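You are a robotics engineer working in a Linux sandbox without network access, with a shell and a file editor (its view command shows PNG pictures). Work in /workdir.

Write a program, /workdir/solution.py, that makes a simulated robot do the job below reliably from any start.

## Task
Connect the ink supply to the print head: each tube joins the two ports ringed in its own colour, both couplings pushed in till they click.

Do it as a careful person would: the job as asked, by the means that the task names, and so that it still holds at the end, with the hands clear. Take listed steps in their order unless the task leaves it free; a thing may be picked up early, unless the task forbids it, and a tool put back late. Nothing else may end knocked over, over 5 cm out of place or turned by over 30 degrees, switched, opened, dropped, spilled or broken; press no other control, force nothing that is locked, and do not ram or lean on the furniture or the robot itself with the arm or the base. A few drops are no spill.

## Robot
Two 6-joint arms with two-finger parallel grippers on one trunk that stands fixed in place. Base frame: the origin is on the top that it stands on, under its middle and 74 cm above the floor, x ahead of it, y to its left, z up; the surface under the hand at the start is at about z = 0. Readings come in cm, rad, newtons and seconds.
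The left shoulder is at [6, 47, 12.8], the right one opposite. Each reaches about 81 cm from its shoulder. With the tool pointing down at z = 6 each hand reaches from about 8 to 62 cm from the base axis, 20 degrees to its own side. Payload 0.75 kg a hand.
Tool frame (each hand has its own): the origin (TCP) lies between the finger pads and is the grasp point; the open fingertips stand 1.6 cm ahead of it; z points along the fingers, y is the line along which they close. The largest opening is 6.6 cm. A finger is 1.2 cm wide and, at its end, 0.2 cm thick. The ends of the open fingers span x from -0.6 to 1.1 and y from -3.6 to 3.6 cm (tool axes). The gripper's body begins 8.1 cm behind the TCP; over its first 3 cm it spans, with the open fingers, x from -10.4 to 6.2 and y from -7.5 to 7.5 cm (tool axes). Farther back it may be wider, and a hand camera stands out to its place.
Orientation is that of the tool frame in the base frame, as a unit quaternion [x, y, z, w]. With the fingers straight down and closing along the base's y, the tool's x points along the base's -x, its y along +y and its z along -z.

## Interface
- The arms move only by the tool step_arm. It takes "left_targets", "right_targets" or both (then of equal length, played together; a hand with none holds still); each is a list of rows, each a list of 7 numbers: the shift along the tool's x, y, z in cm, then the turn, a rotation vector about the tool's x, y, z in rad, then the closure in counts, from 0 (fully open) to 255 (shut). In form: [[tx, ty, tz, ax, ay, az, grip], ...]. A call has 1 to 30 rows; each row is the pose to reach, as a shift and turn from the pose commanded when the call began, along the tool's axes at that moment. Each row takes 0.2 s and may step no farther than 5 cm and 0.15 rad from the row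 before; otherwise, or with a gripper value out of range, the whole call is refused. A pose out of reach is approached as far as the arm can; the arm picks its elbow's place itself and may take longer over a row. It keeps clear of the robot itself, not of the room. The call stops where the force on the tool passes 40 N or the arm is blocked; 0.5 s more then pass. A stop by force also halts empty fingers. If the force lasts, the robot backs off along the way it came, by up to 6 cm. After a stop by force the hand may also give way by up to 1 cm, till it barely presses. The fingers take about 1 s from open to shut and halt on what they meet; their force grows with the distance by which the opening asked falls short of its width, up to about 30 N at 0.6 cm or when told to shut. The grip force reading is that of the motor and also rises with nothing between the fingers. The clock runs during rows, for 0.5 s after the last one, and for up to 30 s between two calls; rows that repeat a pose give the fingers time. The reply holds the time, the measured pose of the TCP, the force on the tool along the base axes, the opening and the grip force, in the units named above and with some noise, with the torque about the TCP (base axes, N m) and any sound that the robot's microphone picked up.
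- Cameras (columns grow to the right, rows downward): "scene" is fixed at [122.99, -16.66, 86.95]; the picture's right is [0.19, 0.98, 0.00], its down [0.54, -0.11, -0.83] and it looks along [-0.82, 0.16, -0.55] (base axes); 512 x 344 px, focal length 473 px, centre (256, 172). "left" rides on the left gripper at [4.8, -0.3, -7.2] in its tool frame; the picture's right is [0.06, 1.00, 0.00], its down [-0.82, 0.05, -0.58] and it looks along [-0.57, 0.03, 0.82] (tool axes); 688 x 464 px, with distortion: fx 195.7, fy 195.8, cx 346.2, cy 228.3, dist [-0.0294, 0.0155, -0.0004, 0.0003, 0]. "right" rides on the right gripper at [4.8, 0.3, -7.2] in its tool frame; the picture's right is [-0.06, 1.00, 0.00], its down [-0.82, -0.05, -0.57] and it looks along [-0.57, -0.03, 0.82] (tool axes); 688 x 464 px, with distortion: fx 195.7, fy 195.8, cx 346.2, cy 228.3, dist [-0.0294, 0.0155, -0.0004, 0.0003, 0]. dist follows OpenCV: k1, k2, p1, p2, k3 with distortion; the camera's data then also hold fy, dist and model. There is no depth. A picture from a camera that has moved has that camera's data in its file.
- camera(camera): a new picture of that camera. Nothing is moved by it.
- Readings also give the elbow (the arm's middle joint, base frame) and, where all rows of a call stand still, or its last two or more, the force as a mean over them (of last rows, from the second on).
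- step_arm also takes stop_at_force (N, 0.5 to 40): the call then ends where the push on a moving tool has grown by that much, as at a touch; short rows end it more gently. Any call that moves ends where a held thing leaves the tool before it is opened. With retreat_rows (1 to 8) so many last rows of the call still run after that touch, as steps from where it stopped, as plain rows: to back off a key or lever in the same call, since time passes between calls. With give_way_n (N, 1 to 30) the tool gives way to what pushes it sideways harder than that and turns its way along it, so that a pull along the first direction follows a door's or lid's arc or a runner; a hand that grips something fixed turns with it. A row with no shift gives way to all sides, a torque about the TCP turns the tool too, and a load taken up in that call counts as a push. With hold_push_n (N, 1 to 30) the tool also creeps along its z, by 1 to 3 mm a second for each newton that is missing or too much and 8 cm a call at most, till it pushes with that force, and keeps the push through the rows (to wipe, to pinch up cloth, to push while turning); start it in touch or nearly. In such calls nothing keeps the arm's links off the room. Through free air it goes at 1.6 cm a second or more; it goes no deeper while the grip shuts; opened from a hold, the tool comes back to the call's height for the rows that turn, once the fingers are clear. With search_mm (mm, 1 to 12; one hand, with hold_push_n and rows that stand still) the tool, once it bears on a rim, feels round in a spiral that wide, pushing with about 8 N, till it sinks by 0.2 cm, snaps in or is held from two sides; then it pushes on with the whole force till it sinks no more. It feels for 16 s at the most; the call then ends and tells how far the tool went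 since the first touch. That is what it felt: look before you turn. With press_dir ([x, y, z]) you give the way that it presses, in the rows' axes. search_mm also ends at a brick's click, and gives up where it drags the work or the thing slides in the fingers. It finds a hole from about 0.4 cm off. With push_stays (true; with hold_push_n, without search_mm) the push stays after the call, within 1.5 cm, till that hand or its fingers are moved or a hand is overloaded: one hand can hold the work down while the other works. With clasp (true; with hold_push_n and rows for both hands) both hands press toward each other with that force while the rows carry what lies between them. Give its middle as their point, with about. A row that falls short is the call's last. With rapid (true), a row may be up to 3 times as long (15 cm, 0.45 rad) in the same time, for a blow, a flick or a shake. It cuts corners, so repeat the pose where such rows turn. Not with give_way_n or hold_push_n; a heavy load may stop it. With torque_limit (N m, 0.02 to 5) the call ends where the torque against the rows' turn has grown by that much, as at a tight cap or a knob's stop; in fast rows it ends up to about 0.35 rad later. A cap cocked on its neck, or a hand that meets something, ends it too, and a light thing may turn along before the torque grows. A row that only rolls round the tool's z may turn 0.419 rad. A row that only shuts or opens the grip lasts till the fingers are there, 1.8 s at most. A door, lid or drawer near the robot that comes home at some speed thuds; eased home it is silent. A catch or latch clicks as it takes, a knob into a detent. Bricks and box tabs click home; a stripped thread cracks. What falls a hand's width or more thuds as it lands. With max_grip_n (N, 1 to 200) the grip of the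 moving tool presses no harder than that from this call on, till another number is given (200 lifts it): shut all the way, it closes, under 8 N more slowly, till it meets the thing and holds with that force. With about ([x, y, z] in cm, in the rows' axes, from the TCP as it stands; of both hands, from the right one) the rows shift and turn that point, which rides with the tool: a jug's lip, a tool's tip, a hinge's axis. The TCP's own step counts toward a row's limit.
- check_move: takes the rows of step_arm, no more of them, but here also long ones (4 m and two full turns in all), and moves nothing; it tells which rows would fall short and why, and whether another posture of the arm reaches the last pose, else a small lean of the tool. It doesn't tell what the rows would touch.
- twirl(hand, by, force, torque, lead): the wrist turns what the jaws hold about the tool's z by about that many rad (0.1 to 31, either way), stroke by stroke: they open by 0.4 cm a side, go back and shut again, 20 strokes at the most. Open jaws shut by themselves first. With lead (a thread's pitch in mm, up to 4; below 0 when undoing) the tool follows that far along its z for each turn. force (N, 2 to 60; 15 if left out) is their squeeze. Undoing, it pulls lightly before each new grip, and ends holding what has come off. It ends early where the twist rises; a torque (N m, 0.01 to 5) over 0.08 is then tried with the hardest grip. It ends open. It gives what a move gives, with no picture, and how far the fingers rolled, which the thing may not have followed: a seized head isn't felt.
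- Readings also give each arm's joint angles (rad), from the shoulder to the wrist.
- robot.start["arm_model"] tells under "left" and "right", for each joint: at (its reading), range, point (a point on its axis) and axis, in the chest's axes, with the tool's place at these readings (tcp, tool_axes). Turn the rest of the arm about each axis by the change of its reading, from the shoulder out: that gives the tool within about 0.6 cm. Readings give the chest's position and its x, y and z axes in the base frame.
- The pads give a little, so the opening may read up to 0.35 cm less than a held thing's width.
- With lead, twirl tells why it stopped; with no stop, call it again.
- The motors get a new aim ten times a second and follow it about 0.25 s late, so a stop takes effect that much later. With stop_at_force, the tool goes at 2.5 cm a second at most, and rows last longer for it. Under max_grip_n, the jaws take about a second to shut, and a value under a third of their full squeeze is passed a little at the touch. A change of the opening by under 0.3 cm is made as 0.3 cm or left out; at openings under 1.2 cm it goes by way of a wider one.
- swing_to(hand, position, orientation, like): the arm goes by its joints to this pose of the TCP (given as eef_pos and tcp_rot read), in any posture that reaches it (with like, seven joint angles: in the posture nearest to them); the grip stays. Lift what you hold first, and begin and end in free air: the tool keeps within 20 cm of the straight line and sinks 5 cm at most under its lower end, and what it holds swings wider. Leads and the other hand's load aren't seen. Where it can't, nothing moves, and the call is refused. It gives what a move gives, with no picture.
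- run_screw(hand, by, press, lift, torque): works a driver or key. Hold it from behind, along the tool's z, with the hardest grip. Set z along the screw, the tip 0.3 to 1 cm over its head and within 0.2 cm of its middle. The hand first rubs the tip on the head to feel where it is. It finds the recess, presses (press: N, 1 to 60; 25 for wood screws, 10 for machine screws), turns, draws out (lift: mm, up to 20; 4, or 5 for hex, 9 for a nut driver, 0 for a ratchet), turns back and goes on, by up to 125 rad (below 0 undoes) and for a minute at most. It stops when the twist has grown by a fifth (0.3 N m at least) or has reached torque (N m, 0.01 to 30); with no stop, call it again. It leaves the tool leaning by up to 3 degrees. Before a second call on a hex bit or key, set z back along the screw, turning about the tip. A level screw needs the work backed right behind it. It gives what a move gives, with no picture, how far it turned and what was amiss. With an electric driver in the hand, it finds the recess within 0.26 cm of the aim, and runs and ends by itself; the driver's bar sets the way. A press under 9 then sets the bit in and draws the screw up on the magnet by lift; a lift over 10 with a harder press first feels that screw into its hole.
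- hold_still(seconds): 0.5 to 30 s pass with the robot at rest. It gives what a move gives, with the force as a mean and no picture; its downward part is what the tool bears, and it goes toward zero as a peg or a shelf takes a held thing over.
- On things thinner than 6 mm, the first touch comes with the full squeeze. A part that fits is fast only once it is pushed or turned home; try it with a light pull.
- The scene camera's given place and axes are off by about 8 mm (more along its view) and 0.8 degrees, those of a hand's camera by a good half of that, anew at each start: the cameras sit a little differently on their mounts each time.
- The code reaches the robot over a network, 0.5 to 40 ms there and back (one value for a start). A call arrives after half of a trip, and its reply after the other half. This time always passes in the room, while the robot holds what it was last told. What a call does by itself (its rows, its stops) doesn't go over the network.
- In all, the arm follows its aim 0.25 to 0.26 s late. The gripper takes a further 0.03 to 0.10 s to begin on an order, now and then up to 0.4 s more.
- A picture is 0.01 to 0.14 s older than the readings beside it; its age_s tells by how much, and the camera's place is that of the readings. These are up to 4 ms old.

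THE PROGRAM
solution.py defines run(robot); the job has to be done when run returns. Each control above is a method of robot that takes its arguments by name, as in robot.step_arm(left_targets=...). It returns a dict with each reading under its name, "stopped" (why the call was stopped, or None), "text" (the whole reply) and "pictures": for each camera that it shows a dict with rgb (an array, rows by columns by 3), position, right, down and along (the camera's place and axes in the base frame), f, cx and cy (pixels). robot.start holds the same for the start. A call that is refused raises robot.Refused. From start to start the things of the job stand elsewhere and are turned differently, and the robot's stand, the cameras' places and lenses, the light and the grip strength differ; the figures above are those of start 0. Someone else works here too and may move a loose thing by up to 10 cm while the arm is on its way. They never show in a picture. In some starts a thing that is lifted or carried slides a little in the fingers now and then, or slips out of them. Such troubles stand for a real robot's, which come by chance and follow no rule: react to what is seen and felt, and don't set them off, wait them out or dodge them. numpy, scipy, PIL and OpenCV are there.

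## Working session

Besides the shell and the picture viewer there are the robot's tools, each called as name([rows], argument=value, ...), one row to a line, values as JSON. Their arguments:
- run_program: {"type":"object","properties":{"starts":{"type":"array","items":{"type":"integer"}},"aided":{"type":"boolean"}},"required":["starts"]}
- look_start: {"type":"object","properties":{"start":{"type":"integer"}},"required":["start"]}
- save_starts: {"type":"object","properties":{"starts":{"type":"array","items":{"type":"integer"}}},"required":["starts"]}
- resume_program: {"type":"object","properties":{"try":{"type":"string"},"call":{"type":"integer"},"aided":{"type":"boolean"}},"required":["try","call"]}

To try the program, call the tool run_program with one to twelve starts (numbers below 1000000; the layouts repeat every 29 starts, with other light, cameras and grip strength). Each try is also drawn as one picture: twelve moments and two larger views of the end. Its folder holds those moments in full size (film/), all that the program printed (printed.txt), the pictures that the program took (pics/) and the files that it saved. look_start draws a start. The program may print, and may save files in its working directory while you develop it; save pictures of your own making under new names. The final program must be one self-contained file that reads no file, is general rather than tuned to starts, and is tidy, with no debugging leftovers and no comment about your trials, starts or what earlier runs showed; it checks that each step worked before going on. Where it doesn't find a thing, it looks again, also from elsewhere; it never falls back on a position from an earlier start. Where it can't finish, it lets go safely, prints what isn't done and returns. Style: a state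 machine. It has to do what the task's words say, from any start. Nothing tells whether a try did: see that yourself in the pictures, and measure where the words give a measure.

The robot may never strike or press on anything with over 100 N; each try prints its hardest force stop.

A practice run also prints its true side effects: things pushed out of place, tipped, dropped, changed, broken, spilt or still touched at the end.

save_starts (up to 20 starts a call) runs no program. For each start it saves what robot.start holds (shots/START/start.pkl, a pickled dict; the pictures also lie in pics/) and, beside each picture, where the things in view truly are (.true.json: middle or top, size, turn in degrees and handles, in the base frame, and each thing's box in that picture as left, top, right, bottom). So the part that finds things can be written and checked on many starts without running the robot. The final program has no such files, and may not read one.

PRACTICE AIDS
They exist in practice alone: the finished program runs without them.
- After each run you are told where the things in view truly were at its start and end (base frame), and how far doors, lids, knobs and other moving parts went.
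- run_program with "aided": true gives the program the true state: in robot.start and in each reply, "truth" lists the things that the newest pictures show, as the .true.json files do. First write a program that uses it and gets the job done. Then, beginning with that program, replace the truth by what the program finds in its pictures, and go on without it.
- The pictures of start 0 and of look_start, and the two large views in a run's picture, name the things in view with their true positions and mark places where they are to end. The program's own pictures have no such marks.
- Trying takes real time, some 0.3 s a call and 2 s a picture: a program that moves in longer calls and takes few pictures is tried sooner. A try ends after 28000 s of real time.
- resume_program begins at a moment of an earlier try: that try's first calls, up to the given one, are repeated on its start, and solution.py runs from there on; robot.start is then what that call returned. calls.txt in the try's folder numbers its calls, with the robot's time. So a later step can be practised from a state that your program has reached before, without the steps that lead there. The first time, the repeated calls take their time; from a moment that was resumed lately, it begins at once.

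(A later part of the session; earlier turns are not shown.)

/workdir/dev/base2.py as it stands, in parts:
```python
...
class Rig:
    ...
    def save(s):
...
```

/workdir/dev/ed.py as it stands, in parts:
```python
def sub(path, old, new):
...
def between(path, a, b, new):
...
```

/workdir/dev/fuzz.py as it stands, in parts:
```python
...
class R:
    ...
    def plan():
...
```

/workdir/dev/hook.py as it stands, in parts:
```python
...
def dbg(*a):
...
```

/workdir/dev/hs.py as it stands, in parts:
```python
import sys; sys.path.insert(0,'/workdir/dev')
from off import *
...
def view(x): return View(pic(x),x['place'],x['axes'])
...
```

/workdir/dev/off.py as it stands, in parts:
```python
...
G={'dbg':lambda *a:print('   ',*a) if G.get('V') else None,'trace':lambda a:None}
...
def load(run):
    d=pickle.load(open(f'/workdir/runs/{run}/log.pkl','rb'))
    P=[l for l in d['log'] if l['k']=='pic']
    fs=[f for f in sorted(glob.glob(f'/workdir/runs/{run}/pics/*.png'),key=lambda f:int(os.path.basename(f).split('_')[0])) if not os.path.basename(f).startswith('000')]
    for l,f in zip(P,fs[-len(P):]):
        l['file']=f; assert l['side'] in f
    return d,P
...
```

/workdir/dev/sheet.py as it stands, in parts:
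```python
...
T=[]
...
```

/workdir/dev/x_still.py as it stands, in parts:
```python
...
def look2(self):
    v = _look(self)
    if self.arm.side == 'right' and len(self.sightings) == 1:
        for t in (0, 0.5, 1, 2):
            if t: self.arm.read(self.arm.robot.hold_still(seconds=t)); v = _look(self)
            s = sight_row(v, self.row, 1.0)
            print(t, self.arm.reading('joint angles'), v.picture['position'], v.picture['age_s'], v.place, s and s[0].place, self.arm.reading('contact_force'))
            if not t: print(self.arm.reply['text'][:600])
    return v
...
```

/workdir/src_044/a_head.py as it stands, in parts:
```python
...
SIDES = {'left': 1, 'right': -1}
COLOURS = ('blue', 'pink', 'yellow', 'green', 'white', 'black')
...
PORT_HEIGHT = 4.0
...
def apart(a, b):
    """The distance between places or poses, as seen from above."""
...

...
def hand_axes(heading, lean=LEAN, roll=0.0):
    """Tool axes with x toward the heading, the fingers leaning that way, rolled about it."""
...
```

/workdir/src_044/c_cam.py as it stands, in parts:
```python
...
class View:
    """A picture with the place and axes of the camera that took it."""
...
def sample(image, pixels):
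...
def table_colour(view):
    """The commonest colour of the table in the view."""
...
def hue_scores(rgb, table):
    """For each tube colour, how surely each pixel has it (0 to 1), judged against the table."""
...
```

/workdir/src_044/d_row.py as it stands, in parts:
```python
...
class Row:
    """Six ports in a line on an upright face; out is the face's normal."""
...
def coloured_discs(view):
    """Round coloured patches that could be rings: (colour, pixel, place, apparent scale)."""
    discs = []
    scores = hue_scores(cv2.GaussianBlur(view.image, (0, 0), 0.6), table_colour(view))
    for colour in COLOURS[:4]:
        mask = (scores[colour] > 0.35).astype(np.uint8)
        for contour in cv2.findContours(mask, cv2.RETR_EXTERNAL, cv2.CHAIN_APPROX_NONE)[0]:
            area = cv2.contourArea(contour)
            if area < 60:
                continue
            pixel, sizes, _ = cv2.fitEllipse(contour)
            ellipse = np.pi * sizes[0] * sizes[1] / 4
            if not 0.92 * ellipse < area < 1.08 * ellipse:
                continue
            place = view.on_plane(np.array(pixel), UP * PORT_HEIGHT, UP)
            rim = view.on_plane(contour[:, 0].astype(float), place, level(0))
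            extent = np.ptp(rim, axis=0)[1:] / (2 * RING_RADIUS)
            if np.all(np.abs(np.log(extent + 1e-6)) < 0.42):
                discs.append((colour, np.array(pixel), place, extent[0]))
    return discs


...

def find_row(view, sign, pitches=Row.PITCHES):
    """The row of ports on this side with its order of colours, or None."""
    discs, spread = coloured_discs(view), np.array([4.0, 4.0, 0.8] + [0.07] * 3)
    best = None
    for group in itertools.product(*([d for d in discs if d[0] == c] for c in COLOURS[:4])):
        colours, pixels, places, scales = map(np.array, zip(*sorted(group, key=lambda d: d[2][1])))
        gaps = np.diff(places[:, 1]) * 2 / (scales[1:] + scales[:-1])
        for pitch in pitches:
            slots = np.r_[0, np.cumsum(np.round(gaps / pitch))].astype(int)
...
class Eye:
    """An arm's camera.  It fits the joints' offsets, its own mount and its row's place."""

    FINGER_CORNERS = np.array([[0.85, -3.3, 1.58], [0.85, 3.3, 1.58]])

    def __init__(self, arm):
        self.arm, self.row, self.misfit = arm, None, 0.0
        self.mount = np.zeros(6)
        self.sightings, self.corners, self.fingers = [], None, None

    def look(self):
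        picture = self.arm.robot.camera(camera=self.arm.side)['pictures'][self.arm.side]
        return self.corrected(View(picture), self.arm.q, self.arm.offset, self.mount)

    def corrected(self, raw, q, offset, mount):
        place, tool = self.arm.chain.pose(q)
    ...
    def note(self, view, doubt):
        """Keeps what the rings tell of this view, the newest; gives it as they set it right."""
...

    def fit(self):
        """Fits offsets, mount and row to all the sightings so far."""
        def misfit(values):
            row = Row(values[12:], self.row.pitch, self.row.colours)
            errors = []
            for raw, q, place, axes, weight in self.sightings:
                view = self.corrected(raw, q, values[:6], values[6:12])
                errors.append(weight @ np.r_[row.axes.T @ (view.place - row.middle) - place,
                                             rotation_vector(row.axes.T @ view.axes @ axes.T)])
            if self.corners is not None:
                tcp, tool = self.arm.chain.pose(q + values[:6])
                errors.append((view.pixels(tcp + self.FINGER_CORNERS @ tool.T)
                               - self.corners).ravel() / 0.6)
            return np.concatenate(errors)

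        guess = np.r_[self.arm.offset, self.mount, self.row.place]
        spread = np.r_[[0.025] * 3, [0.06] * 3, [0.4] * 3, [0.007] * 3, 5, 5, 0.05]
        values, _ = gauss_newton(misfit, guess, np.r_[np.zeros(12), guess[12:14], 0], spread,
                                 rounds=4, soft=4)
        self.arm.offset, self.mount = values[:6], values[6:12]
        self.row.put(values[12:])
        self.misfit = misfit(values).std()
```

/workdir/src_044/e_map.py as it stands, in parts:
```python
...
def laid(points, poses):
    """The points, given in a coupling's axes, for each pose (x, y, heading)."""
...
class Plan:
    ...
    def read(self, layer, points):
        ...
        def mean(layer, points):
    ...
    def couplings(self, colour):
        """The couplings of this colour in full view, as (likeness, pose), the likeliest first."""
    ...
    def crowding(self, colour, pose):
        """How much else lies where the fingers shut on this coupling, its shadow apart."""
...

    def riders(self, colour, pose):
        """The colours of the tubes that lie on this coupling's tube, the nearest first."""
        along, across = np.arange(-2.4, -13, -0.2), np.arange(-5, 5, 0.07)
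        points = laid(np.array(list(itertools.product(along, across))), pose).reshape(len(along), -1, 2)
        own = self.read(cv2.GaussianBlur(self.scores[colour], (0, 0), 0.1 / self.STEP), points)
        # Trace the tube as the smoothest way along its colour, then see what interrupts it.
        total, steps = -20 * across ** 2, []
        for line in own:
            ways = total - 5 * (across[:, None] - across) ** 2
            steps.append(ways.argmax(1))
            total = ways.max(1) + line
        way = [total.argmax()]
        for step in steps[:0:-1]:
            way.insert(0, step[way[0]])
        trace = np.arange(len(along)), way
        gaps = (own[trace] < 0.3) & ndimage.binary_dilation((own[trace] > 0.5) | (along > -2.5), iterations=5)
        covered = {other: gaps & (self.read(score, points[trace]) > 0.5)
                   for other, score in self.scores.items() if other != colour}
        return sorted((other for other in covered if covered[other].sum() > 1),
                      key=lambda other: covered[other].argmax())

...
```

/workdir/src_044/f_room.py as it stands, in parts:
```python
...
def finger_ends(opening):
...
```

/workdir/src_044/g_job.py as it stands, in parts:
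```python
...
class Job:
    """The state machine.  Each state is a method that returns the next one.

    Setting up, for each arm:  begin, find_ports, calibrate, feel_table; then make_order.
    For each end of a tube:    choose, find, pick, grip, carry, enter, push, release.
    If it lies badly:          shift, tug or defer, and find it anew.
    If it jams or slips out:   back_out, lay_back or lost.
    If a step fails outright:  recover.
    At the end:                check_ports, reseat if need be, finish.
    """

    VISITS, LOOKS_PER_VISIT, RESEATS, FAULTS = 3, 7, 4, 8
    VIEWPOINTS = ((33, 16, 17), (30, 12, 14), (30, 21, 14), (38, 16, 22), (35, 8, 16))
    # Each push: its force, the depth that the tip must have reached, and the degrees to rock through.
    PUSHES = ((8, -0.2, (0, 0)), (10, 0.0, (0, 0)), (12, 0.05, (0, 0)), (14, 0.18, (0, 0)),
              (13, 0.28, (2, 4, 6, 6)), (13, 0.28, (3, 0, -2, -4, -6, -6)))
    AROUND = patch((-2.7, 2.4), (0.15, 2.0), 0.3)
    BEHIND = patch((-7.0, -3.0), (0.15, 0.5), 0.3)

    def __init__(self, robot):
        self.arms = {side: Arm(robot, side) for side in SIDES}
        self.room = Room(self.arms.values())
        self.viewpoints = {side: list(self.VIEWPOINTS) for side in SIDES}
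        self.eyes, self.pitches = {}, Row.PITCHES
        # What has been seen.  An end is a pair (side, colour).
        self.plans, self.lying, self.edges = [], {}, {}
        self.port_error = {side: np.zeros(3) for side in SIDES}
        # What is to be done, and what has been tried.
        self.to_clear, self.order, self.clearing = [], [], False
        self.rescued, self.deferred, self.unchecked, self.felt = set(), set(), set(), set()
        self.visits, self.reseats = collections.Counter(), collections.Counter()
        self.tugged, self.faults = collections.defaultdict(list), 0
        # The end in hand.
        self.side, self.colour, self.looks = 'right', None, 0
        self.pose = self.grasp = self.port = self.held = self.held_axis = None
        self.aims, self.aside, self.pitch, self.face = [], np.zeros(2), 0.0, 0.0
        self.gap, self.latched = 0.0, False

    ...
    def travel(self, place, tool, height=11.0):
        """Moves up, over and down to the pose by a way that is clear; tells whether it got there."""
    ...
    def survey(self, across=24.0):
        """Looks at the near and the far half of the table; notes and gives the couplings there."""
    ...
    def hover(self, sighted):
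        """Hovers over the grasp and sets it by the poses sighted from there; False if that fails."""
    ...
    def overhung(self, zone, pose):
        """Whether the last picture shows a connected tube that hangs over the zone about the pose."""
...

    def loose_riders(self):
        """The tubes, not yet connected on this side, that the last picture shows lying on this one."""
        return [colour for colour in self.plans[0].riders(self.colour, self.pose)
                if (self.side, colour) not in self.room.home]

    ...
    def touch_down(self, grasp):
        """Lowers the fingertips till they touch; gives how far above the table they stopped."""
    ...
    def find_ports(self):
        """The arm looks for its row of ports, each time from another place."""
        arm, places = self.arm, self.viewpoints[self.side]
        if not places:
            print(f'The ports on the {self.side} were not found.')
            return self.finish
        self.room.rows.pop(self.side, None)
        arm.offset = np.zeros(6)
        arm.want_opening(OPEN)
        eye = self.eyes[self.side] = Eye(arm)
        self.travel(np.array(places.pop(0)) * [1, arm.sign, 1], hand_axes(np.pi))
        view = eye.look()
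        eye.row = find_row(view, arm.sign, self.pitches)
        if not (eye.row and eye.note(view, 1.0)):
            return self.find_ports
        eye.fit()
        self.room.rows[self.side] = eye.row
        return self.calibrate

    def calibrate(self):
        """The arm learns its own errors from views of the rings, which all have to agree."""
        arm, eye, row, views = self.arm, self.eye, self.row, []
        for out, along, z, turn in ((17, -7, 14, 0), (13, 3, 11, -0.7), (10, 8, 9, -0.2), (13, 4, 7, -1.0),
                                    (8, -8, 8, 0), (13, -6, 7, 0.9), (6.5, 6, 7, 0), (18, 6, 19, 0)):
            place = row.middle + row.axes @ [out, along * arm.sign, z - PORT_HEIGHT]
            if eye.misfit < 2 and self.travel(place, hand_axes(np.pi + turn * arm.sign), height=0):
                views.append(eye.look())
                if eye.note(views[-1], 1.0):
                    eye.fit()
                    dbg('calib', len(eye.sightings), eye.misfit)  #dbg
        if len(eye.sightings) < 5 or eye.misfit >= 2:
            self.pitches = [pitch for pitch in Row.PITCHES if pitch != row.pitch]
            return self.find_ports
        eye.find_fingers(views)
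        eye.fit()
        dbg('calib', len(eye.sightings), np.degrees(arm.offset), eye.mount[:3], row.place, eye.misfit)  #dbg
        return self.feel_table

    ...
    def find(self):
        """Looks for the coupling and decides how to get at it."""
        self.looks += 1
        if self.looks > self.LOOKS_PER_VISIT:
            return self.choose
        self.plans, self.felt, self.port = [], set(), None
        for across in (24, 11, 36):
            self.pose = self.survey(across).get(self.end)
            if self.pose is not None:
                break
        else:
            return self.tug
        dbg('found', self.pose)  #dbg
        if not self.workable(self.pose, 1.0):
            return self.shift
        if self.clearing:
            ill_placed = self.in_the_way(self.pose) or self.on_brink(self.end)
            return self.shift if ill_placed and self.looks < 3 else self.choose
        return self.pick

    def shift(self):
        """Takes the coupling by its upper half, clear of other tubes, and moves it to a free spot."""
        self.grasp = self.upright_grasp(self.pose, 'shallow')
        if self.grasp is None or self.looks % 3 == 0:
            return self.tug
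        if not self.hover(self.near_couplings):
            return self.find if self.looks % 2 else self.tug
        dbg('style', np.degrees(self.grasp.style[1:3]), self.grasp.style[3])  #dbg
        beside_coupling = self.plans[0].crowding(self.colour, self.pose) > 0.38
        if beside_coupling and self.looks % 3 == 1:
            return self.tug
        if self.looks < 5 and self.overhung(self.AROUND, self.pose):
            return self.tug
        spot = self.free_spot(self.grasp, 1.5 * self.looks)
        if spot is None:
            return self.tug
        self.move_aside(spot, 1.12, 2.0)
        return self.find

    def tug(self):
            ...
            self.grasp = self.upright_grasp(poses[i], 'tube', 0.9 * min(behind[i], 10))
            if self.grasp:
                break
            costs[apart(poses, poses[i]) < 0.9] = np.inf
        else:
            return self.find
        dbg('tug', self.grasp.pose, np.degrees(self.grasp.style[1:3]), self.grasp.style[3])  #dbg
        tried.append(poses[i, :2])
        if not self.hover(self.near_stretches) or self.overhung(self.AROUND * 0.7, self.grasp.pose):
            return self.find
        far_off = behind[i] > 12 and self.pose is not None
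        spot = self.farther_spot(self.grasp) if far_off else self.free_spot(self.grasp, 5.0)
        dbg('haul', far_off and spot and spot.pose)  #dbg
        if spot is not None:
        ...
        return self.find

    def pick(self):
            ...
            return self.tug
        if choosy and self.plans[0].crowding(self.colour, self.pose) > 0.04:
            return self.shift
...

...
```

```bash
cd /workdir && python3 - <<'EOF'
import sys; sys.path.insert(0,'dev')
from ed import *
# calibration
sub('d_row.py','''    def look(self):
        picture =''','''    def look(self):
        if self.arm.q[2] < self.STRAIGHT_ELBOW:
            # An arm that is nearly straight swings on for a moment after a move.
            self.arm.read(self.arm.robot.hold_still(seconds=0.5))
        picture =''')
sub('d_row.py','''[0.85, 3.3, 1.58]])
''','''[0.85, 3.3, 1.58]])
    STRAIGHT_ELBOW = 0.7
''')
sub('d_row.py','< 0.42):','< 0.55):')
sub('d_row.py','''    def fit(self):
''','''    def fouled(self, views):
        """Whether all these views, from different places, show a coupling that clings to a finger."""
        if len(views) < 2:
            return False
        grid = self.corners[:, None, None] + np.stack(np.meshgrid(*[np.arange(-45, 46)] * 2), -1)
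        beside_fingers = 1 - sample(self.fingers.astype(np.float32), grid)
        scores = [list(hue_scores(sample(view.image, grid), table_colour(view)).values()) for view in views]
        lasting = np.min(scores, 0) * beside_fingers
        return ndimage.uniform_filter(lasting, (1, 1, 15, 15)).max() > 0.8

    def fit(self):
''')
sub('g_job.py','''(38, 16, 22), (35, 8, 16))''','''(35, 20, 18), (35, 8, 16))''')
sub('g_job.py','''{side: list(self.VIEWPOINTS) for side in SIDES}''','''{side: 2 * list(self.VIEWPOINTS) for side in SIDES}''')
sub('g_job.py','''        if not (eye.row and eye.note(view, 1.0)):
            return''','''        if not (eye.row and eye.note(view, 1.0)):
            self.pitches = Row.PITCHES
            return''')
between('g_job.py','''        """The arm learns its own errors from views''','''            self.pitches = [pitch for''','''        """The arm learns its own errors from views of the rings; all but one of them have to agree."""
        arm, eye, row, views, misfits = self.arm, self.eye, self.row, [], 0
        for out, along, z, turn in ((17, -7, 14, 0), (13, 3, 11, -0.7), (10, 8, 9, -0.2), (13, 4, 7, -1.0),
                                    (8, -8, 8, 0), (13, -6, 7, 0.9), (6.5, 6, 7, 0), (18, 6, 19, 0)):
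            place = row.middle + row.axes @ [out, along * arm.sign, z - PORT_HEIGHT]
            if misfits < 2 and self.travel(place, hand_axes(np.pi + turn * arm.sign), height=0):
                views.append(eye.look())
                if eye.note(views[-1], 1.0):
                    eye.fit()
                    dbg('calib', len(eye.sightings), eye.misfit)  #dbg
                    if eye.misfit >= 2:
                        misfits += 1
                        eye.sightings.pop()
                        eye.fit()
        if len(eye.sightings) < 5 or misfits > 1:
''')
# fingertips and other couplings
sub('e_map.py','''    def riders(self''','''    def grazes(self, colour, points):
        """Whether any of the points lies on or right beside a coupling of another colour."""
        bodies = [laid(self.BODY, pose) for other in COLOURS if other != colour
                  for _, pose in self.couplings(other)]
        return any(apart(body[:, None], points).min() < 0.55 for body in bodies)

    def riders(self''')
sub('g_job.py','''    def loose_riders(self):''','''    def may_wedge(self):
        """Whether a fingertip would land on another coupling; that is risked on the last visit only."""
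        tips = self.grasp.place + finger_ends(self.grasp.opening) @ self.grasp.tool.T
        dbg('graze', self.plans[0].grazes(self.colour, tips))  #dbg
        return self.visits[self.end] < self.VISITS and self.plans[0].grazes(self.colour, tips)

    def loose_riders(self):''')
sub('g_job.py','''        if beside_coupling and self.looks % 3 == 1:''','''        if (hemmed_in and self.looks % 3 == 1) or self.may_wedge():''')
sub('g_job.py','beside_coupling = ','hemmed_in = ')
sub('g_job.py','''        if not self.hover(self.near_stretches) or self.overhung(self.AROUND * 0.7, self.grasp.pose):
''','''        if (not self.hover(self.near_stretches) or self.overhung(self.AROUND * 0.7, self.grasp.pose)
                or self.may_wedge()):
''')
sub('g_job.py','''        if choosy and self.plans[0].crowding(self.colour, self.pose) > 0.04:''','''        if (choosy and self.plans[0].crowding(self.colour, self.pose) > 0.04) or self.may_wedge():''')
sub('g_job.py','''            if self.pose is not None:
                break
        else:
            return self.tug
''','''            fouled = self.eye.fouled([plan.view for plan in self.plans])
            if self.pose is not None and not fouled:
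                break
        if fouled:
            print(f'A coupling is stuck on a finger of the {self.side} hand, which cannot work like that.')
            return self.finish
        if self.pose is None:
            return self.tug
''')
EOF
cat > /tmp/val.py <<'EOF'
import sys; sys.path.insert(0,'/workdir/dev')
from off import *
cv2.setNumThreads(1)
def jv(f):
    d=json.load(open(f[:-4]+'.json')); d['rgb']=np.array(Image.open(f).convert('RGB')); return View(d)
O={'dbg':lambda *a:None,'trace':lambda a:None}
for f in sorted(glob.glob('/workdir/src_044/*.py')): exec(open(f).read(),O)
src=open('/workdir/src/d_row.py').read().replace('.max() > 0.8','.max()'); exec(src,G)
runs=[r for r in sorted(glob.glob('/workdir/runs/0[234][0-9]_start*')) if os.path.basename(r)[:3] not in('035','037','038','039','040','041','042','043','045','046','047')]
best=[];diff=0;n=0;pairs=0
for r in runs[int(sys.argv[1])::2]:
    fs=sorted((f for f in glob.glob(r+'/pics/*.png') if not os.path.basename(f).startswith('000')),key=lambda f:int(os.path.basename(f).split('_')[0]))
    for side in SIDES:
        F=[f for f in fs if side in os.path.basename(f)]
        if len(F)<14: continue
        V=[jv(f) for f in F[:9]]
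        a,b=O['find_row'](V[0],SIDES[side]),G['find_row'](V[0],SIDES[side]); n+=1
        if (a and (a.pitch,a.colours))!=(b and (b.pitch,b.colours)): print('DIFF',r,side,a and a.pitch,b and b.pitch)
        light=np.array([v.image.mean(-1)/table_colour(v).mean() for v in V[1:]])
        e=G['Eye'](None); e.fingers=ndimage.binary_dilation(cv2.GaussianBlur(light.max(0),(0,0),1.0)<0.62,iterations=3); e.corners=np.array([[283.,192],[407,188]])
        P=[json.load(open(f[:-4]+'.json'))['position'] for f in F]
        for i in range(9,len(F)-1):
            if P[i][2]>23 and P[i+1][2]>23 and P[i+1][0]>P[i][0]+2:
                pairs+=1; best.append((round(float(e.fouled([jv(F[i]),jv(F[i+1])])),2),os.path.basename(r),os.path.basename(F[i])))
best.sort(reverse=True)
print(n,pairs,[b for b in best if '7034' not in b[1]][:6]); s=[b[0] for b in best if '7034' in b[1] and 'right' in b[2] and int(b[2].split('_')[0])>360]; print('stuck',len(s),s[:1],s[-5:])
EOF
time (python3 /tmp/val.py 0 & python3 /tmp/val.py 1; wait)
```

```text
131 1857 [(0.79, '044_start7035', '185_left.png'), (0.73, '044_start7035', '189_left.png'), (0.69, '033_start6004', '246_right.png'), (0.69, '030_start3026', '269_left.png'), (0.66, '030_start3026', '175_left.png'), (0.64, '033_start6004', '357_right.png')]
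stuck 0 [] []
127 1903 [(1.0, '034_start7008', '083_right.png'), (0.94, '026_start3016', '564_right.png'), (0.89, '026_start3016', '571_right.png'), (0.84, '034_start7008', '293_right.png'), (0.83, '026_start3016', '147_right.png'), (0.83, '026_start3016', '078_right.png')]
stuck 128 [1.0] [0.62, 0.62, 0.61, 0.59, 0.58]
real	1m39.385s
user	2m35.307s
sys	0m4.350s
```

```bash
cd /workdir && cat > /tmp/val2.py <<'EOF'
exec(open('/tmp/val.py').read().split("runs=")[0])
T=[]
def prep(r,side):
    fs=sorted((f for f in glob.glob(f'/workdir/runs/{r}/pics/*.png') if not os.path.basename(f).startswith('000')),key=lambda f:int(os.path.basename(f).split('_')[0]))
    F=[f for f in fs if side in os.path.basename(f)]; V=[jv(f) for f in F[:9]]
    light=np.array([v.image.mean(-1)/table_colour(v).mean() for v in V[1:]])
    e=G['Eye'](None); e.fingers=ndimage.binary_dilation(cv2.GaussianBlur(light.max(0),(0,0),1.0)<0.62,iterations=3); e.corners=np.array([[283.,192],[407,188]])
    return F,e
for r,n in (('034_start7008','083_right'),('026_start3016','564_right'),('044_start7035','185_left')):
    F,e=prep(r,n.split('_')[1]); i=[k for k,f in enumerate(F) if n in f][0]
    T.append(np.hstack([jv(F[i]).image[130:250,220:470],jv(F[i+1]).image[130:250,220:470],np.dstack([e.fingers[130:250,220:470]*255]*3)]))
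Image.fromarray(np.vstack(T).astype(np.uint8)).save('/workdir/v/m.png')
F,e=prep('044_start7034','right'); P=[json.load(open(f[:-4]+'.json'))['position'] for f in F]
I=[i for i in range(9,len(F)-1) if P[i][2]>23 and P[i+1][2]>23 and P[i+1][0]>P[i][0]+2 and int(os.path.basename(F[i]).split('_')[0])>360]
print([round(float(e.fouled([jv(F[k+j]) for k in I[a:a+3] for j in (0,1)])),2) for a in range(0,len(I)-3,4)])
EOF
python3 /tmp/val2.py
```

```text
[1.0, 1.0, 1.0, 1.0, 1.0, 1.0, 1.0, 1.0, 1.0, 1.0, 1.0, 1.0, 1.0, 1.0, 1.0, 1.0, 1.0, 1.0, 0.98, 0.97, 1.0, 0.98, 0.92, 0.91, 0.83, 0.85, 0.78, 0.75, 0.72, 0.71, 0.61, 0.57]
```

View /workdir/v/m.png

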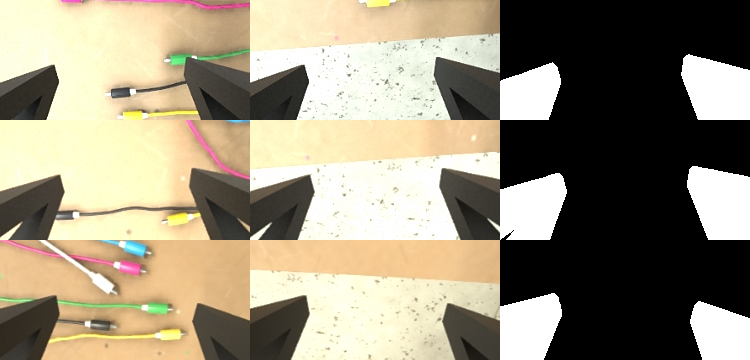

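```bash
cd /workdir && python3 - <<'EOF'
import sys; sys.path.insert(0,'dev')
from ed import *
between('d_row.py','    def fouled(self','    def fit(self)','''    def fouled(self, views):
        """Whether a thing clings to an open finger: its outline then stays put from view to view."""
        if len(views) < 2:
            return False
        beyond_tips = self.corners[:, None, None] + np.stack(np.meshgrid(range(-35, 36), range(-55, -8)), -1)
        light = np.log([sample(view.image, beyond_tips) + 20 for view in views])
        slopes = np.linalg.norm([ndimage.gaussian_filter(light, (0, 0, 1, 1, 0), (0, 0, 1 - k, k, 0))
                                 for k in (0, 1)], axis=0).max(-1)
        return (slopes.min(0) > 0.05).sum() > 120

''')
sub('g_job.py','''        self.plans, self.felt, self.port = [], set(), None
''','''        self.plans, self.felt, self.pose, self.port = [], set(), None, None
''')
sub('g_job.py','self.pose = self.survey(across).get(self.end)','self.pose = self.survey(across).get(self.end, self.pose)')
EOF
sed -i "s/replace('.max() > 0.8','.max()')/replace('.sum() > 120','.sum()')/" /tmp/val.py
cat >> /tmp/val.py <<'EOF'
print(np.percentile([b[0] for b in best if '7034' not in b[1]],[50,90,99,99.9]), s and np.percentile(s,[0,10,50,100]))
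EOF
(python3 /tmp/val.py 0 & python3 /tmp/val.py 1; wait); python3 /tmp/val2.py
```

```text
131 1857 [(797.0, '034_start7005', '248_right.png'), (794.0, '033_start6004', '078_right.png'), (791.0, '022_start1', '178_right.png'), (781.0, '033_start6004', '100_right.png'), (781.0, '031_start3043', '125_right.png'), (769.0, '033_start6004', '062_right.png')]
stuck 0 [] []
[113.   419.6  648.96 791.43] []
127 1903 [(926.0, '033_start6001', '189_right.png'), (894.0, '036_start7016', '187_right.png'), (868.0, '034_start7010', '119_right.png'), (859.0, '024_start2029', '150_left.png'), (839.0, '022_start18', '119_left.png'), (834.0, '033_start6001', '125_right.png')]
stuck 128 [706.0] [226.0, 214.0, 183.0, 179.0, 170.0]
[105.   367.   702.45 876.19] [170.  270.5 405.  706. ]
[179.0, 202.0, 173.0, 288.0, 278.0, 128.0, 184.0, 278.0, 368.0, 194.0, 178.0, 157.0, 216.0, 213.0, 122.0, 190.0, 195.0, 184.0, 132.0, 116.0, 175.0, 152.0, 108.0, 135.0, 94.0, 168.0, 114.0, 90.0, 105.0, 106.0, 91.0, 82.0]
```

```bash
cd /workdir && python3 - <<'EOF'
import sys; sys.path.insert(0,'dev')
from ed import *
between('d_row.py','    def fouled(self','    def fit(self)','''    def fouled(self, views):
        """Whether a thing clings to an open finger: its sides then stay put from view to view."""
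        if len(views) < 2:
            return False
        beyond_tips = self.corners[:, None, None] + np.stack(np.meshgrid(range(-35, 36), range(-55, -8)), -1)
        light = np.log([sample(view.image, beyond_tips) + 20 for view in views])
        slopes = ndimage.gaussian_filter(light, (0, 0, 2.5, 1.5, 0), (0, 0, 0, 1, 0))
        lasting = np.maximum(slopes.min(0), -slopes.max(0)).max(-1)
        return (lasting > 0.04).sum() > 120

''')
EOF
(python3 /tmp/val.py 0 & python3 /tmp/val.py 1; wait) | cut -c1-330; python3 /tmp/val2.py
```

```text
131 1857 [(181.0, '044_start7033', '358_right.png'), (181.0, '044_start7033', '245_right.png'), (180.0, '044_start7033', '488_right.png'), (178.0, '044_start7033', '164_right.png'), (178.0, '044_start7033', '123_right.png'), (178.0, '044_start7033', '119_right.png')]
stuck 0 [] []
[  0.    47.   149.   180.14] []
127 1903 [(186.0, '034_start7010', '490_right.png'), (186.0, '034_start7010', '373_right.png'), (184.0, '034_start7010', '101_right.png'), (183.0, '034_start7010', '519_right.png'), (182.0, '034_start7010', '401_right.png'), (180.0, '034_start7010', '119_right.png')]
stuck 128 [410.0] [83.0, 74.0, 73.0, 69.0, 62.0]
[  0.    42.5  105.75 184.63] [ 62.  121.7 182.  410. ]
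[144.0, 177.0, 166.0, 163.0, 180.0, 121.0, 161.0, 190.0, 189.0, 145.0, 137.0, 136.0, 133.0, 145.0, 102.0, 142.0, 144.0, 139.0, 98.0, 95.0, 113.0, 65.0, 41.0, 55.0, 33.0, 92.0, 62.0, 45.0, 64.0, 50.0, 45.0, 41.0]
```

```bash
cd /workdir && python3 - <<'EOF'
import sys; sys.path.insert(0,'dev')
from ed import *
between('d_row.py','    def fouled(self','    def fit(self)','')
between('g_job.py','''        self.plans, self.felt, self.pose, self.port = [], set(), None, None''','''        dbg('found\'''','''        if self.stopped_short[self.side] >= self.SHORT_STOPS:
            print(f'The {self.side} fingertips no longer get down to the table; something clings to them.')
            return self.finish
        self.plans, self.felt, self.port = [], set(), None
        for across in (24, 11, 36):
            self.pose = self.survey(across).get(self.end)
            if self.pose is not None:
                break
        else:
            return self.tug
''')
sub('g_job.py','VISITS, LOOKS_PER_VISIT, RESEATS, FAULTS = 3, 7, 4, 8','VISITS, LOOKS_PER_VISIT, RESEATS, SHORT_STOPS, FAULTS = 3, 7, 4, 5, 8')
sub('g_job.py','self.visits, self.reseats = collections.Counter(), collections.Counter()','self.visits, self.reseats, self.stopped_short = (collections.Counter() for _ in range(3))')
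sub('g_job.py','''            height = self.touch_down(grasp)
        if grasp.kind == 'tube':''','''            height = self.touch_down(grasp)
            short = height > arm.floor + 0.6
            self.stopped_short[self.side] = self.stopped_short[self.side] + 1 if short else 0
        if grasp.kind == 'tube':''')
import glob,re,collections
H=collections.Counter(); n=0
for f in sorted(glob.glob('/workdir/runs/0[23]*/notes.txt')):
    c=collections.Counter(); fl=collections.defaultdict(list); st=side=None; m=0
    for l in open(f):
        w=l.split()
        if 'STATE' in l: st,side=w[3],w[4]
        if ' touch [' in l:
            z=float(l.split('touch [')[1].split(']')[0].split()[2])
            if st=='feel_table': fl[side].append(z); continue
            n+=1; c[side]=c[side]+1 if z>min(fl[side] or [0])+0.6 else 0; m=max(m,c[side])
    H[m]+=1
print(n,H)
EOF
diff -r src_044 src | grep -c '^[<>]'; ./build.sh dev 4000
```

```text
1240 Counter({0: 100})
53
1854 solution.py
```

run_program(starts=[7026,7034], aided=true)

```text
start 7026: the program ran to its end; ended at 673 s after 521 calls; force stops 0; side effects: none; picture: runs/048_start7026/film.png
truly, at the start (base frame, cm): yellow ink tube middle [41.9, 5.9, 0.3]; yellow coupling middle [41.6, -20.4, 0.7], turned 180.0 degrees; yellow coupling middle [42.1, 32.1, 0.7], turned 0.0 degrees; black ink tube middle [33.9, -5.7, 0.4]; black coupling middle [30.4, -31.4, 0.7], turned -176.0 degrees; black coupling middle [40.6, 19.6, 0.7], turned -11.0 degrees; green ink tube middle [33.8, 14.6, 0.4]; green coupling middle [30.5, -11.3, 0.7], turned 165.0 degrees; green coupling middle [35.2, 40.8, 0.7], turned -3.0 degrees; pink ink tube middle [33.7, 0.3, 0.3]; pink coupling middle [37.7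, -25.6, 0.7], turned 2.0 degrees; pink coupling middle [30.2, 26.2, 0.7], turned -175.0 degrees; white ink tube middle [27.1, 10.8, 0.3]; white coupling middle [29.1, -15.4, 0.7], turned -4.0 degrees; white coupling middle [25.1, 37.0, 0.7], turned 4.0 degrees; blue ink tube middle [22.6, 3.6, 0.3]
truly, at the end (base frame, cm): yellow ink tube middle [26.5, 10.1, 3.0]; yellow coupling middle [17.2, -9.3, 4.0], turned -90.0 degrees; yellow coupling middle [17.2, 29.5, 4.0], turned -91.0 degrees; black ink tube middle [26.9, -4.1, 1.9]; black coupling middle [17.2, -22.7, 4.0], turned -90.0 degrees; black coupling middle [17.2, 14.3, 4.0], turned -89.0 degrees; green ink tube middle [29.2, 11.9, 1.9]; green coupling middle [17.2, -0.3, 4.0], turned 89.0 degrees; green coupling middle [17.2, 25.7, 4.0], turned 93.0 degrees; pink ink tube middle [29.8, -1.5, 1.8]; pink coupling middle [17.2, -13.8, 4.0], turned 98.0 degrees; pink coupling middle [17.2, 10.5, 4.0], turned -91.0 degrees; white ink tube middle [29.6, 6.2, 1.6]; white coupling middle [17.2, -4.8, 4.0], turned 87.0 degrees; white coupling middle [17.2, 18.1, 4.0], turned -54.0 degrees; blue ink tube middle [25.5, 1.8, 1.7]
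calls 521 sim 673.1 real 1250 cpu 20

start 7034: the program ran to its end; ended at 1780 s after 1511 calls; force stops 0; side effects: il yellow tube a on the floor; il yellow tube b on the floor; picture: runs/048_start7034/film.png
truly, at the start (base frame, cm): yellow ink tube middle [40.3, 8.0, 0.3]; yellow coupling middle [43.1, -18.1, 0.7], turned -174.0 degrees; yellow coupling middle [37.7, 34.2, 0.7], turned 6.0 degrees; black ink tube middle [37.1, -9.1, 0.3]; black coupling middle [36.4, -35.3, 0.7], turned 178.0 degrees; black coupling middle [38.0, 17.2, 0.7], turned -2.0 degrees; green ink tube middle [33.7, 3.9, 0.3]; green coupling middle [35.7, -22.3, 0.7], turned -21.0 degrees; green coupling middle [31.7, 30.1, 0.7], turned -175.0 degrees; pink ink tube middle [23.5, -12.2, 0.3]; pink coupling middle [24.5, -38.5, 0.7], turned 2.0 degrees; pink coupling middle [22.3, 14.0, 0.7], turned -177.0 degrees; white ink tube middle [27.2, 16.5, 0.3]; white coupling middle [26.6, -9.7, 0.7], turned -38.0 degrees; white coupling middle [27.8, 42.8, 0.7], turned -2.0 degrees; blue ink tube middle [23.5, 10.2, 0.3]
truly, at the end (base frame, cm): black ink tube middle [27.2, -9.2, 2.9]; black coupling middle [17.2, -27.8, 4.0], turned 95.0 degrees; black coupling middle [17.2, 9.3, 4.0], turned 89.0 degrees; green ink tube middle [29.6, 7.6, 1.9]; green coupling middle [17.2, -5.3, 4.0], turned 86.0 degrees; green coupling middle [17.2, 20.7, 4.0], turned -92.0 degrees; pink ink tube middle [29.7, -7.0, 2.0]; pink coupling middle [17.2, -18.8, 4.0], turned -90.0 degrees; pink coupling middle [17.2, 5.5, 4.0], turned -91.0 degrees; white ink tube middle [29.5, 3.9, 2.2]; white coupling middle [17.2, -9.7, 4.0], turned 99.0 degrees; white coupling middle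 [17.2, 13.1, 4.0], turned 89.0 degrees; blue ink tube middle [40.1, 16.8, -1.8]; blue coupling middle [17.2, 16.9, 4.0], turned 90.0 degrees
Not done: the yellow tube is not connected on the left.
Not done: the blue tube is not connected on the right.
Not done: the yellow tube is not connected on the right.
calls 1511 sim 1780.1 real 3191 cpu 192
```

```bash
cd /workdir; cp final_044.py solution.py; grep -E "STATE (shift|tug|lost|lay|defer|back)|HOME|order|table|spot|haul|graze True|put|tug \[" runs/048_start7034/notes.txt | cut -c1-120 | awk '{printf "%s; ", $0}' | sed 's/STATE //g; s/  */ /g' | cut -c1-3800
```

```text
[19 23] feel_table left None; [23 26] table {'left': np.float64(46.232508985008316)}; [50 65] feel_table right None; [54 68] table {'left': np.float64(46.232508985008316), 'right': np.float64(47.271463443628576)}; [62 81] make_order right None; [62 81] order [('right', 'yellow'), ('right', 'white'), ('right', 'blue'), ('right', 'pink'), ('left', 'black'), ('left'; [70 90] shift right white; [72 94] spot [ 31.71 -26. -1.44] 0.75; [79 104] put 1.25; [89 116] shift right blue; [91 120] spot [ 27.31 -26. -1.46] 0.49; [98 128] put 1.25; [108 141] shift right pink; [110 145] spot [ 33.31 -33. -0.9 ] 1.01; [117 155] put 1.25; [128 171] shift left black; [130 175] spot [35.41 25. 1.66] 0.37; [137 184] put 1.25; [151 198] shift left pink; [153 202] spot [42.21 27. 0.93] 1.80; [160 212] put 1.26; [178 232] tug left blue; [178 232] tug [43.98 2.6 3.77] [0. 0.] False; [181 237] spot [25.01 25. 2.75] 1.84; [181 237] haul False; [189 250] put 0.23; [195 257] shift left blue; [197 259] spot [23.81 24. 2.8 ] 0.87; [204 268] put 1.26; [214 278] shift left pink; [216 284] spot [42.21 33. 0.16] 2.21; [223 294] put 1.26; [256 341] HOME ('left', 'pink') T [17.2, 5.5, 4.0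] 89 [19.3 5.5 4.1]; [283 372] HOME ('right', 'pink') T [17.2, -18.8, 4.0] 90 [ 19.3 -18.8 4. ]; [295 384] tug right blue; [307 395] tug right blue; [319 407] tug right blue; [331 419] tug right blue; [343 430] tug right blue; [355 441] tug right blue; [367 452] tug right blue; [374 461] shift left blue; [376 463] spot [25.01 26. 2.94] 0.37; [383 472] put 1.26; [391 481] shift left blue; [393 484] spot [26.21 24. 3.14] 0.39; [400 492] put 1.26; [408 501] shift left blue; [408 501] tug left blue; [408 501] tug [39.99 24.25 3.3 ] [0. 0.] False; [410 503] spot [27.01 26. -3.12] 0.35; [410 503] haul False; [418 514] put 0.10; [426 523] shift left blue; [428 525] spot [24.61 25. -3.13] 0.41; [435 534] put 1.26; [462 566] back_out left blue; [480 585] HOME ('left', 'blue') T [19.3 16.9 4. ]; [493 599] tug right blue; [505 610] tug right blue; [517 622] tug right blue; [529 633] tug right blue; [541 645] tug right blue; [553 656] tug right blue; [565 667] tug right blue; [571 676] shift right white; [573 678] graze True; [573 678] tug right white; [573 678] tug [ 34.81 -17.67 4.71] [0. 0.] False; [575 680] spot [ 33.31 -26. -1.65] 0.27; [575 680] haul False; [583 690] put 0.25; [613 730] HOME ('right', 'white') T [17.2, -9.8, 4.0] 91 [19.3 -9.8 3.9]; [620 741] shift left white; [622 743] graze True; [622 743] tug left white; [622 743] tug [35.52 25.91 1.41] [0. 0.] False; [624 745] spot [25.81 26. 2.01] 0.44; [624 745] haul False; [632 756] put 0.26; [659 789] HOME ('left', 'white') T [17.2, 13.1, 4.0] 90 [19.3 13.1 4. ]; [684 822] HOME ('left', 'green') T [17.2, 20.7, 4.0] 89 [19.3 20.7 4. ]; [691 832] shift right green; [693 834] spot [ 32.11 -23. -1.94] 0.57; [700 843] put 1.25; [732 884] HOME ('right', 'green') T [17.2, -5.3, 4.1] 88 [19.3 -5.3 4.1]; [758 916] HOME ('right',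 'black') T [17.2, -27.8, 4.0] 90 [ 19.3 -27.8 4. ]; [783 968] tug left black; [783 968] tug [37.49 7.23 1.41] [0. 0.] False; [785 970] spot [31.41 11. 1.89] 2.09; [785 970] haul False; [793 982] put 0.30; [819 1014] back_out left black; [837 1034] HOME ('left', 'black') T [17.2, 9.3, 4.0] 90 [19.3 9.3 4. ]; [849 1045] tug left yellow; [861 1057] tug left yellow; [873 1068] tug left yellow; [885 1080] tug left yellow; [897 1091] tug left yellow; [909 1102] tug left yellow; [921 1114] tug left yellow; [934 1127] tug right yellow; [946 1139] tug right yellow; [958 1150] tug right yellow; [970 1161] tug right yellow; [982 1173] tug right yellow; [994 1185] tug right yellow; [1006 1197] tug right yellow; [1018 1208] tug right blue; [1030 1226] tug right blue; [1042 1244] tug right blue; [1054 1263] tug right blue; [1066 12
```

View /workdir/runs/048_start7034/film.png

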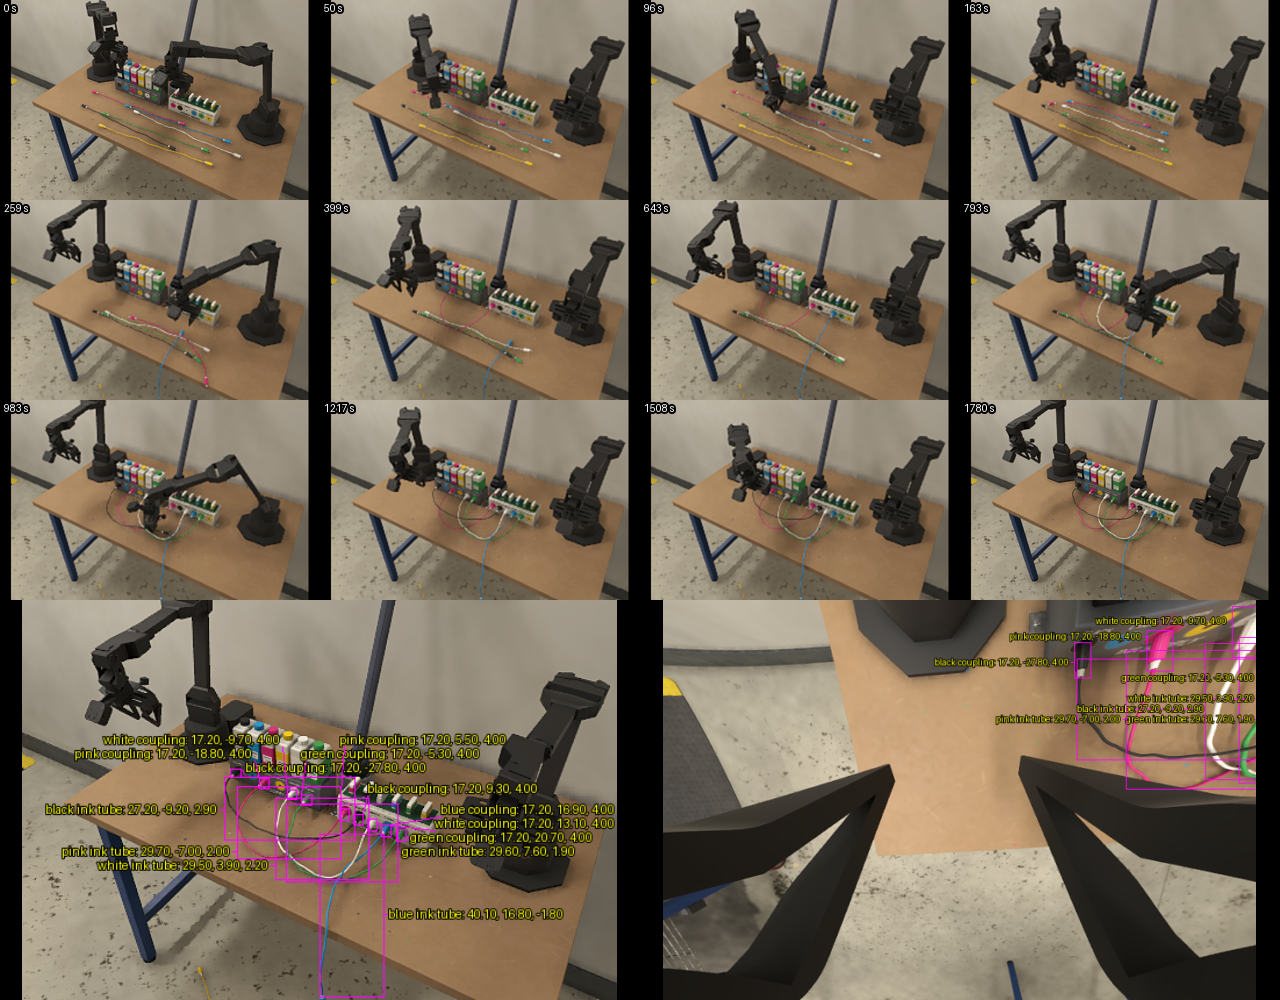

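```bash
cd /workdir && python3 dev/sheet.py 048_start7034 185 232 4 0.62; grep -E "^\[(1[4-7][0-9]) " runs/048_start7034/notes.txt | cut -c1-150 | head -24; python3 - <<'EOF'
import sys; sys.path.insert(0,'/workdir/dev')
from off import *
d,P=load('048_start7034')
for l in P:
    if 150<=l['n']<=172 and l['truth']:
        print(l['n'],[(t['name'].split()[0],t['corners']) for t in l['truth'] if 'tube' in t['name'] and t['name'].split()[0] in('blue','pink','yellow')])
EOF
```

```text
14
[143 191] found [35.21 25.12  1.65]
[143 191] STATE choose left black
[143 191] STATE find left white
[147 195] found [27.53 26.46  1.62]
[147 195] STATE choose left white
[147 195] STATE find left pink
[151 198] found [21.95 16.74  1.61]
[151 198] STATE shift left pink
[153 202] close [22.22 16.67  1.6 ] [ 0.27 -0.07 -0.01] 0.12
[153 202] style [0. 8.] False
[153 202] graze False
[153 202] spot [42.21 27.    0.93] 1.80
[155 205] down -0.05
[157 207] took -0.10 1.27 33.10 [ 0.06  0.2  -0.18]
[160 212] put 1.26
[162 214] STATE find left pink
[166 221] found [42.19 26.69  1.57]
[166 221] STATE choose left pink
[166 221] STATE find left blue
[178 232] STATE tug left blue
[178 232] tug [43.98  2.6   3.77] [0. 0.] False
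151 [('yellow', [[42.9, -16.0, 0.7], [42.9, -16.0, 0.7], [37.9, 32.1, 0.7], [37.9, 32.1, 0.7]]), ('pink', [[31.9, -31.5, 0.8], [31.9, -31.5, 0.8], [22.4, 14.8, 0.7], [22.4, 14.8, 0.7]]), ('blue', [[26.5, -24.3, 0.7], [26.5, -24.3, 0.7], [22.9, 24.0, 0.7], [22.9, 24.0, 0.7]])]
153 [('yellow', [[42.9, -16.0, 0.7], [42.9, -16.0, 0.7], [37.9, 32.1, 0.7], [37.9, 32.1, 0.7]]), ('pink', [[31.9, -31.5, 0.8], [31.9, -31.5, 0.8], [22.4, 14.8, 0.7], [22.4, 14.8, 0.7]]), ('blue', [[26.5, -24.3, 0.7], [26.5, -24.3, 0.7], [22.9, 24.0, 0.7], [22.9, 24.0, 0.7]])]
164 [('yellow', [[36.5, -36.6, -73.3], [59.3, 5.7, -73.3], [59.3, 5.7, -73.3], [36.5, -36.6, -73.3]]), ('pink', [[32.4, -21.8, 0.7], [42.5, 24.6, 0.7], [42.5, 24.6, 0.7], [32.4, -21.8, 0.7]]), ('blue', [[30.9, -9.9, 0.7], [51.6, 6.8, -18.8], [51.6, 6.8, -17.2], [30.9, -9.9, 0.7]])]
166 [('yellow', [[36.5, -36.6, -73.3], [59.3, 5.7, -73.3], [59.3, 5.7, -73.3], [36.5, -36.6, -73.3]]), ('pink', [[32.4, -21.8, 0.7], [42.5, 24.6, 0.7], [42.5, 24.6, 0.7], [32.4, -21.8, 0.7]]), ('blue', [[30.9, -9.9, 0.7], [51.6, 6.8, -18.8], [51.6, 6.8, -17.2], [30.9, -9.9, 0.7]])]
168 [('yellow', [[36.5, -36.6, -73.3], [59.3, 5.7, -73.3], [59.3, 5.7, -73.3], [36.5, -36.6, -73.3]]), ('pink', [[32.4, -21.8, 0.7], [42.5, 24.6, 0.7], [42.5, 24.6, 0.7], [32.4, -21.8, 0.7]]), ('blue', [[30.9, -9.9, 0.7], [51.6, 6.8, -18.8], [51.6, 6.8, -17.2], [30.9, -9.9, 0.7]])]
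170 [('yellow', [[36.5, -36.6, -73.3], [59.3, 5.7, -73.3], [59.3, 5.7, -73.3], [36.5, -36.6, -73.3]]), ('pink', [[32.4, -21.8, 0.7], [42.5, 24.6, 0.7], [42.5, 24.6, 0.7], [32.4, -21.8, 0.7]]), ('blue', [[30.9, -9.9, 0.7], [51.6, 6.8, -18.8], [51.6, 6.8, -17.2], [30.9, -9.9, 0.7]])]
172 [('yellow', [[36.5, -36.6, -73.3], [59.3, 5.7, -73.3], [59.3, 5.7, -73.3], [36.5, -36.6, -73.3]]), ('pink', [[32.4, -21.8, 0.7], [42.5, 24.6, 0.7], [42.5, 24.6, 0.7], [32.4, -21.8, 0.7]]), ('blue', [[30.9, -9.9, 0.7], [51.6, 6.8, -18.8], [51.6, 6.8, -17.2], [30.9, -9.9, 0.7]])]
```

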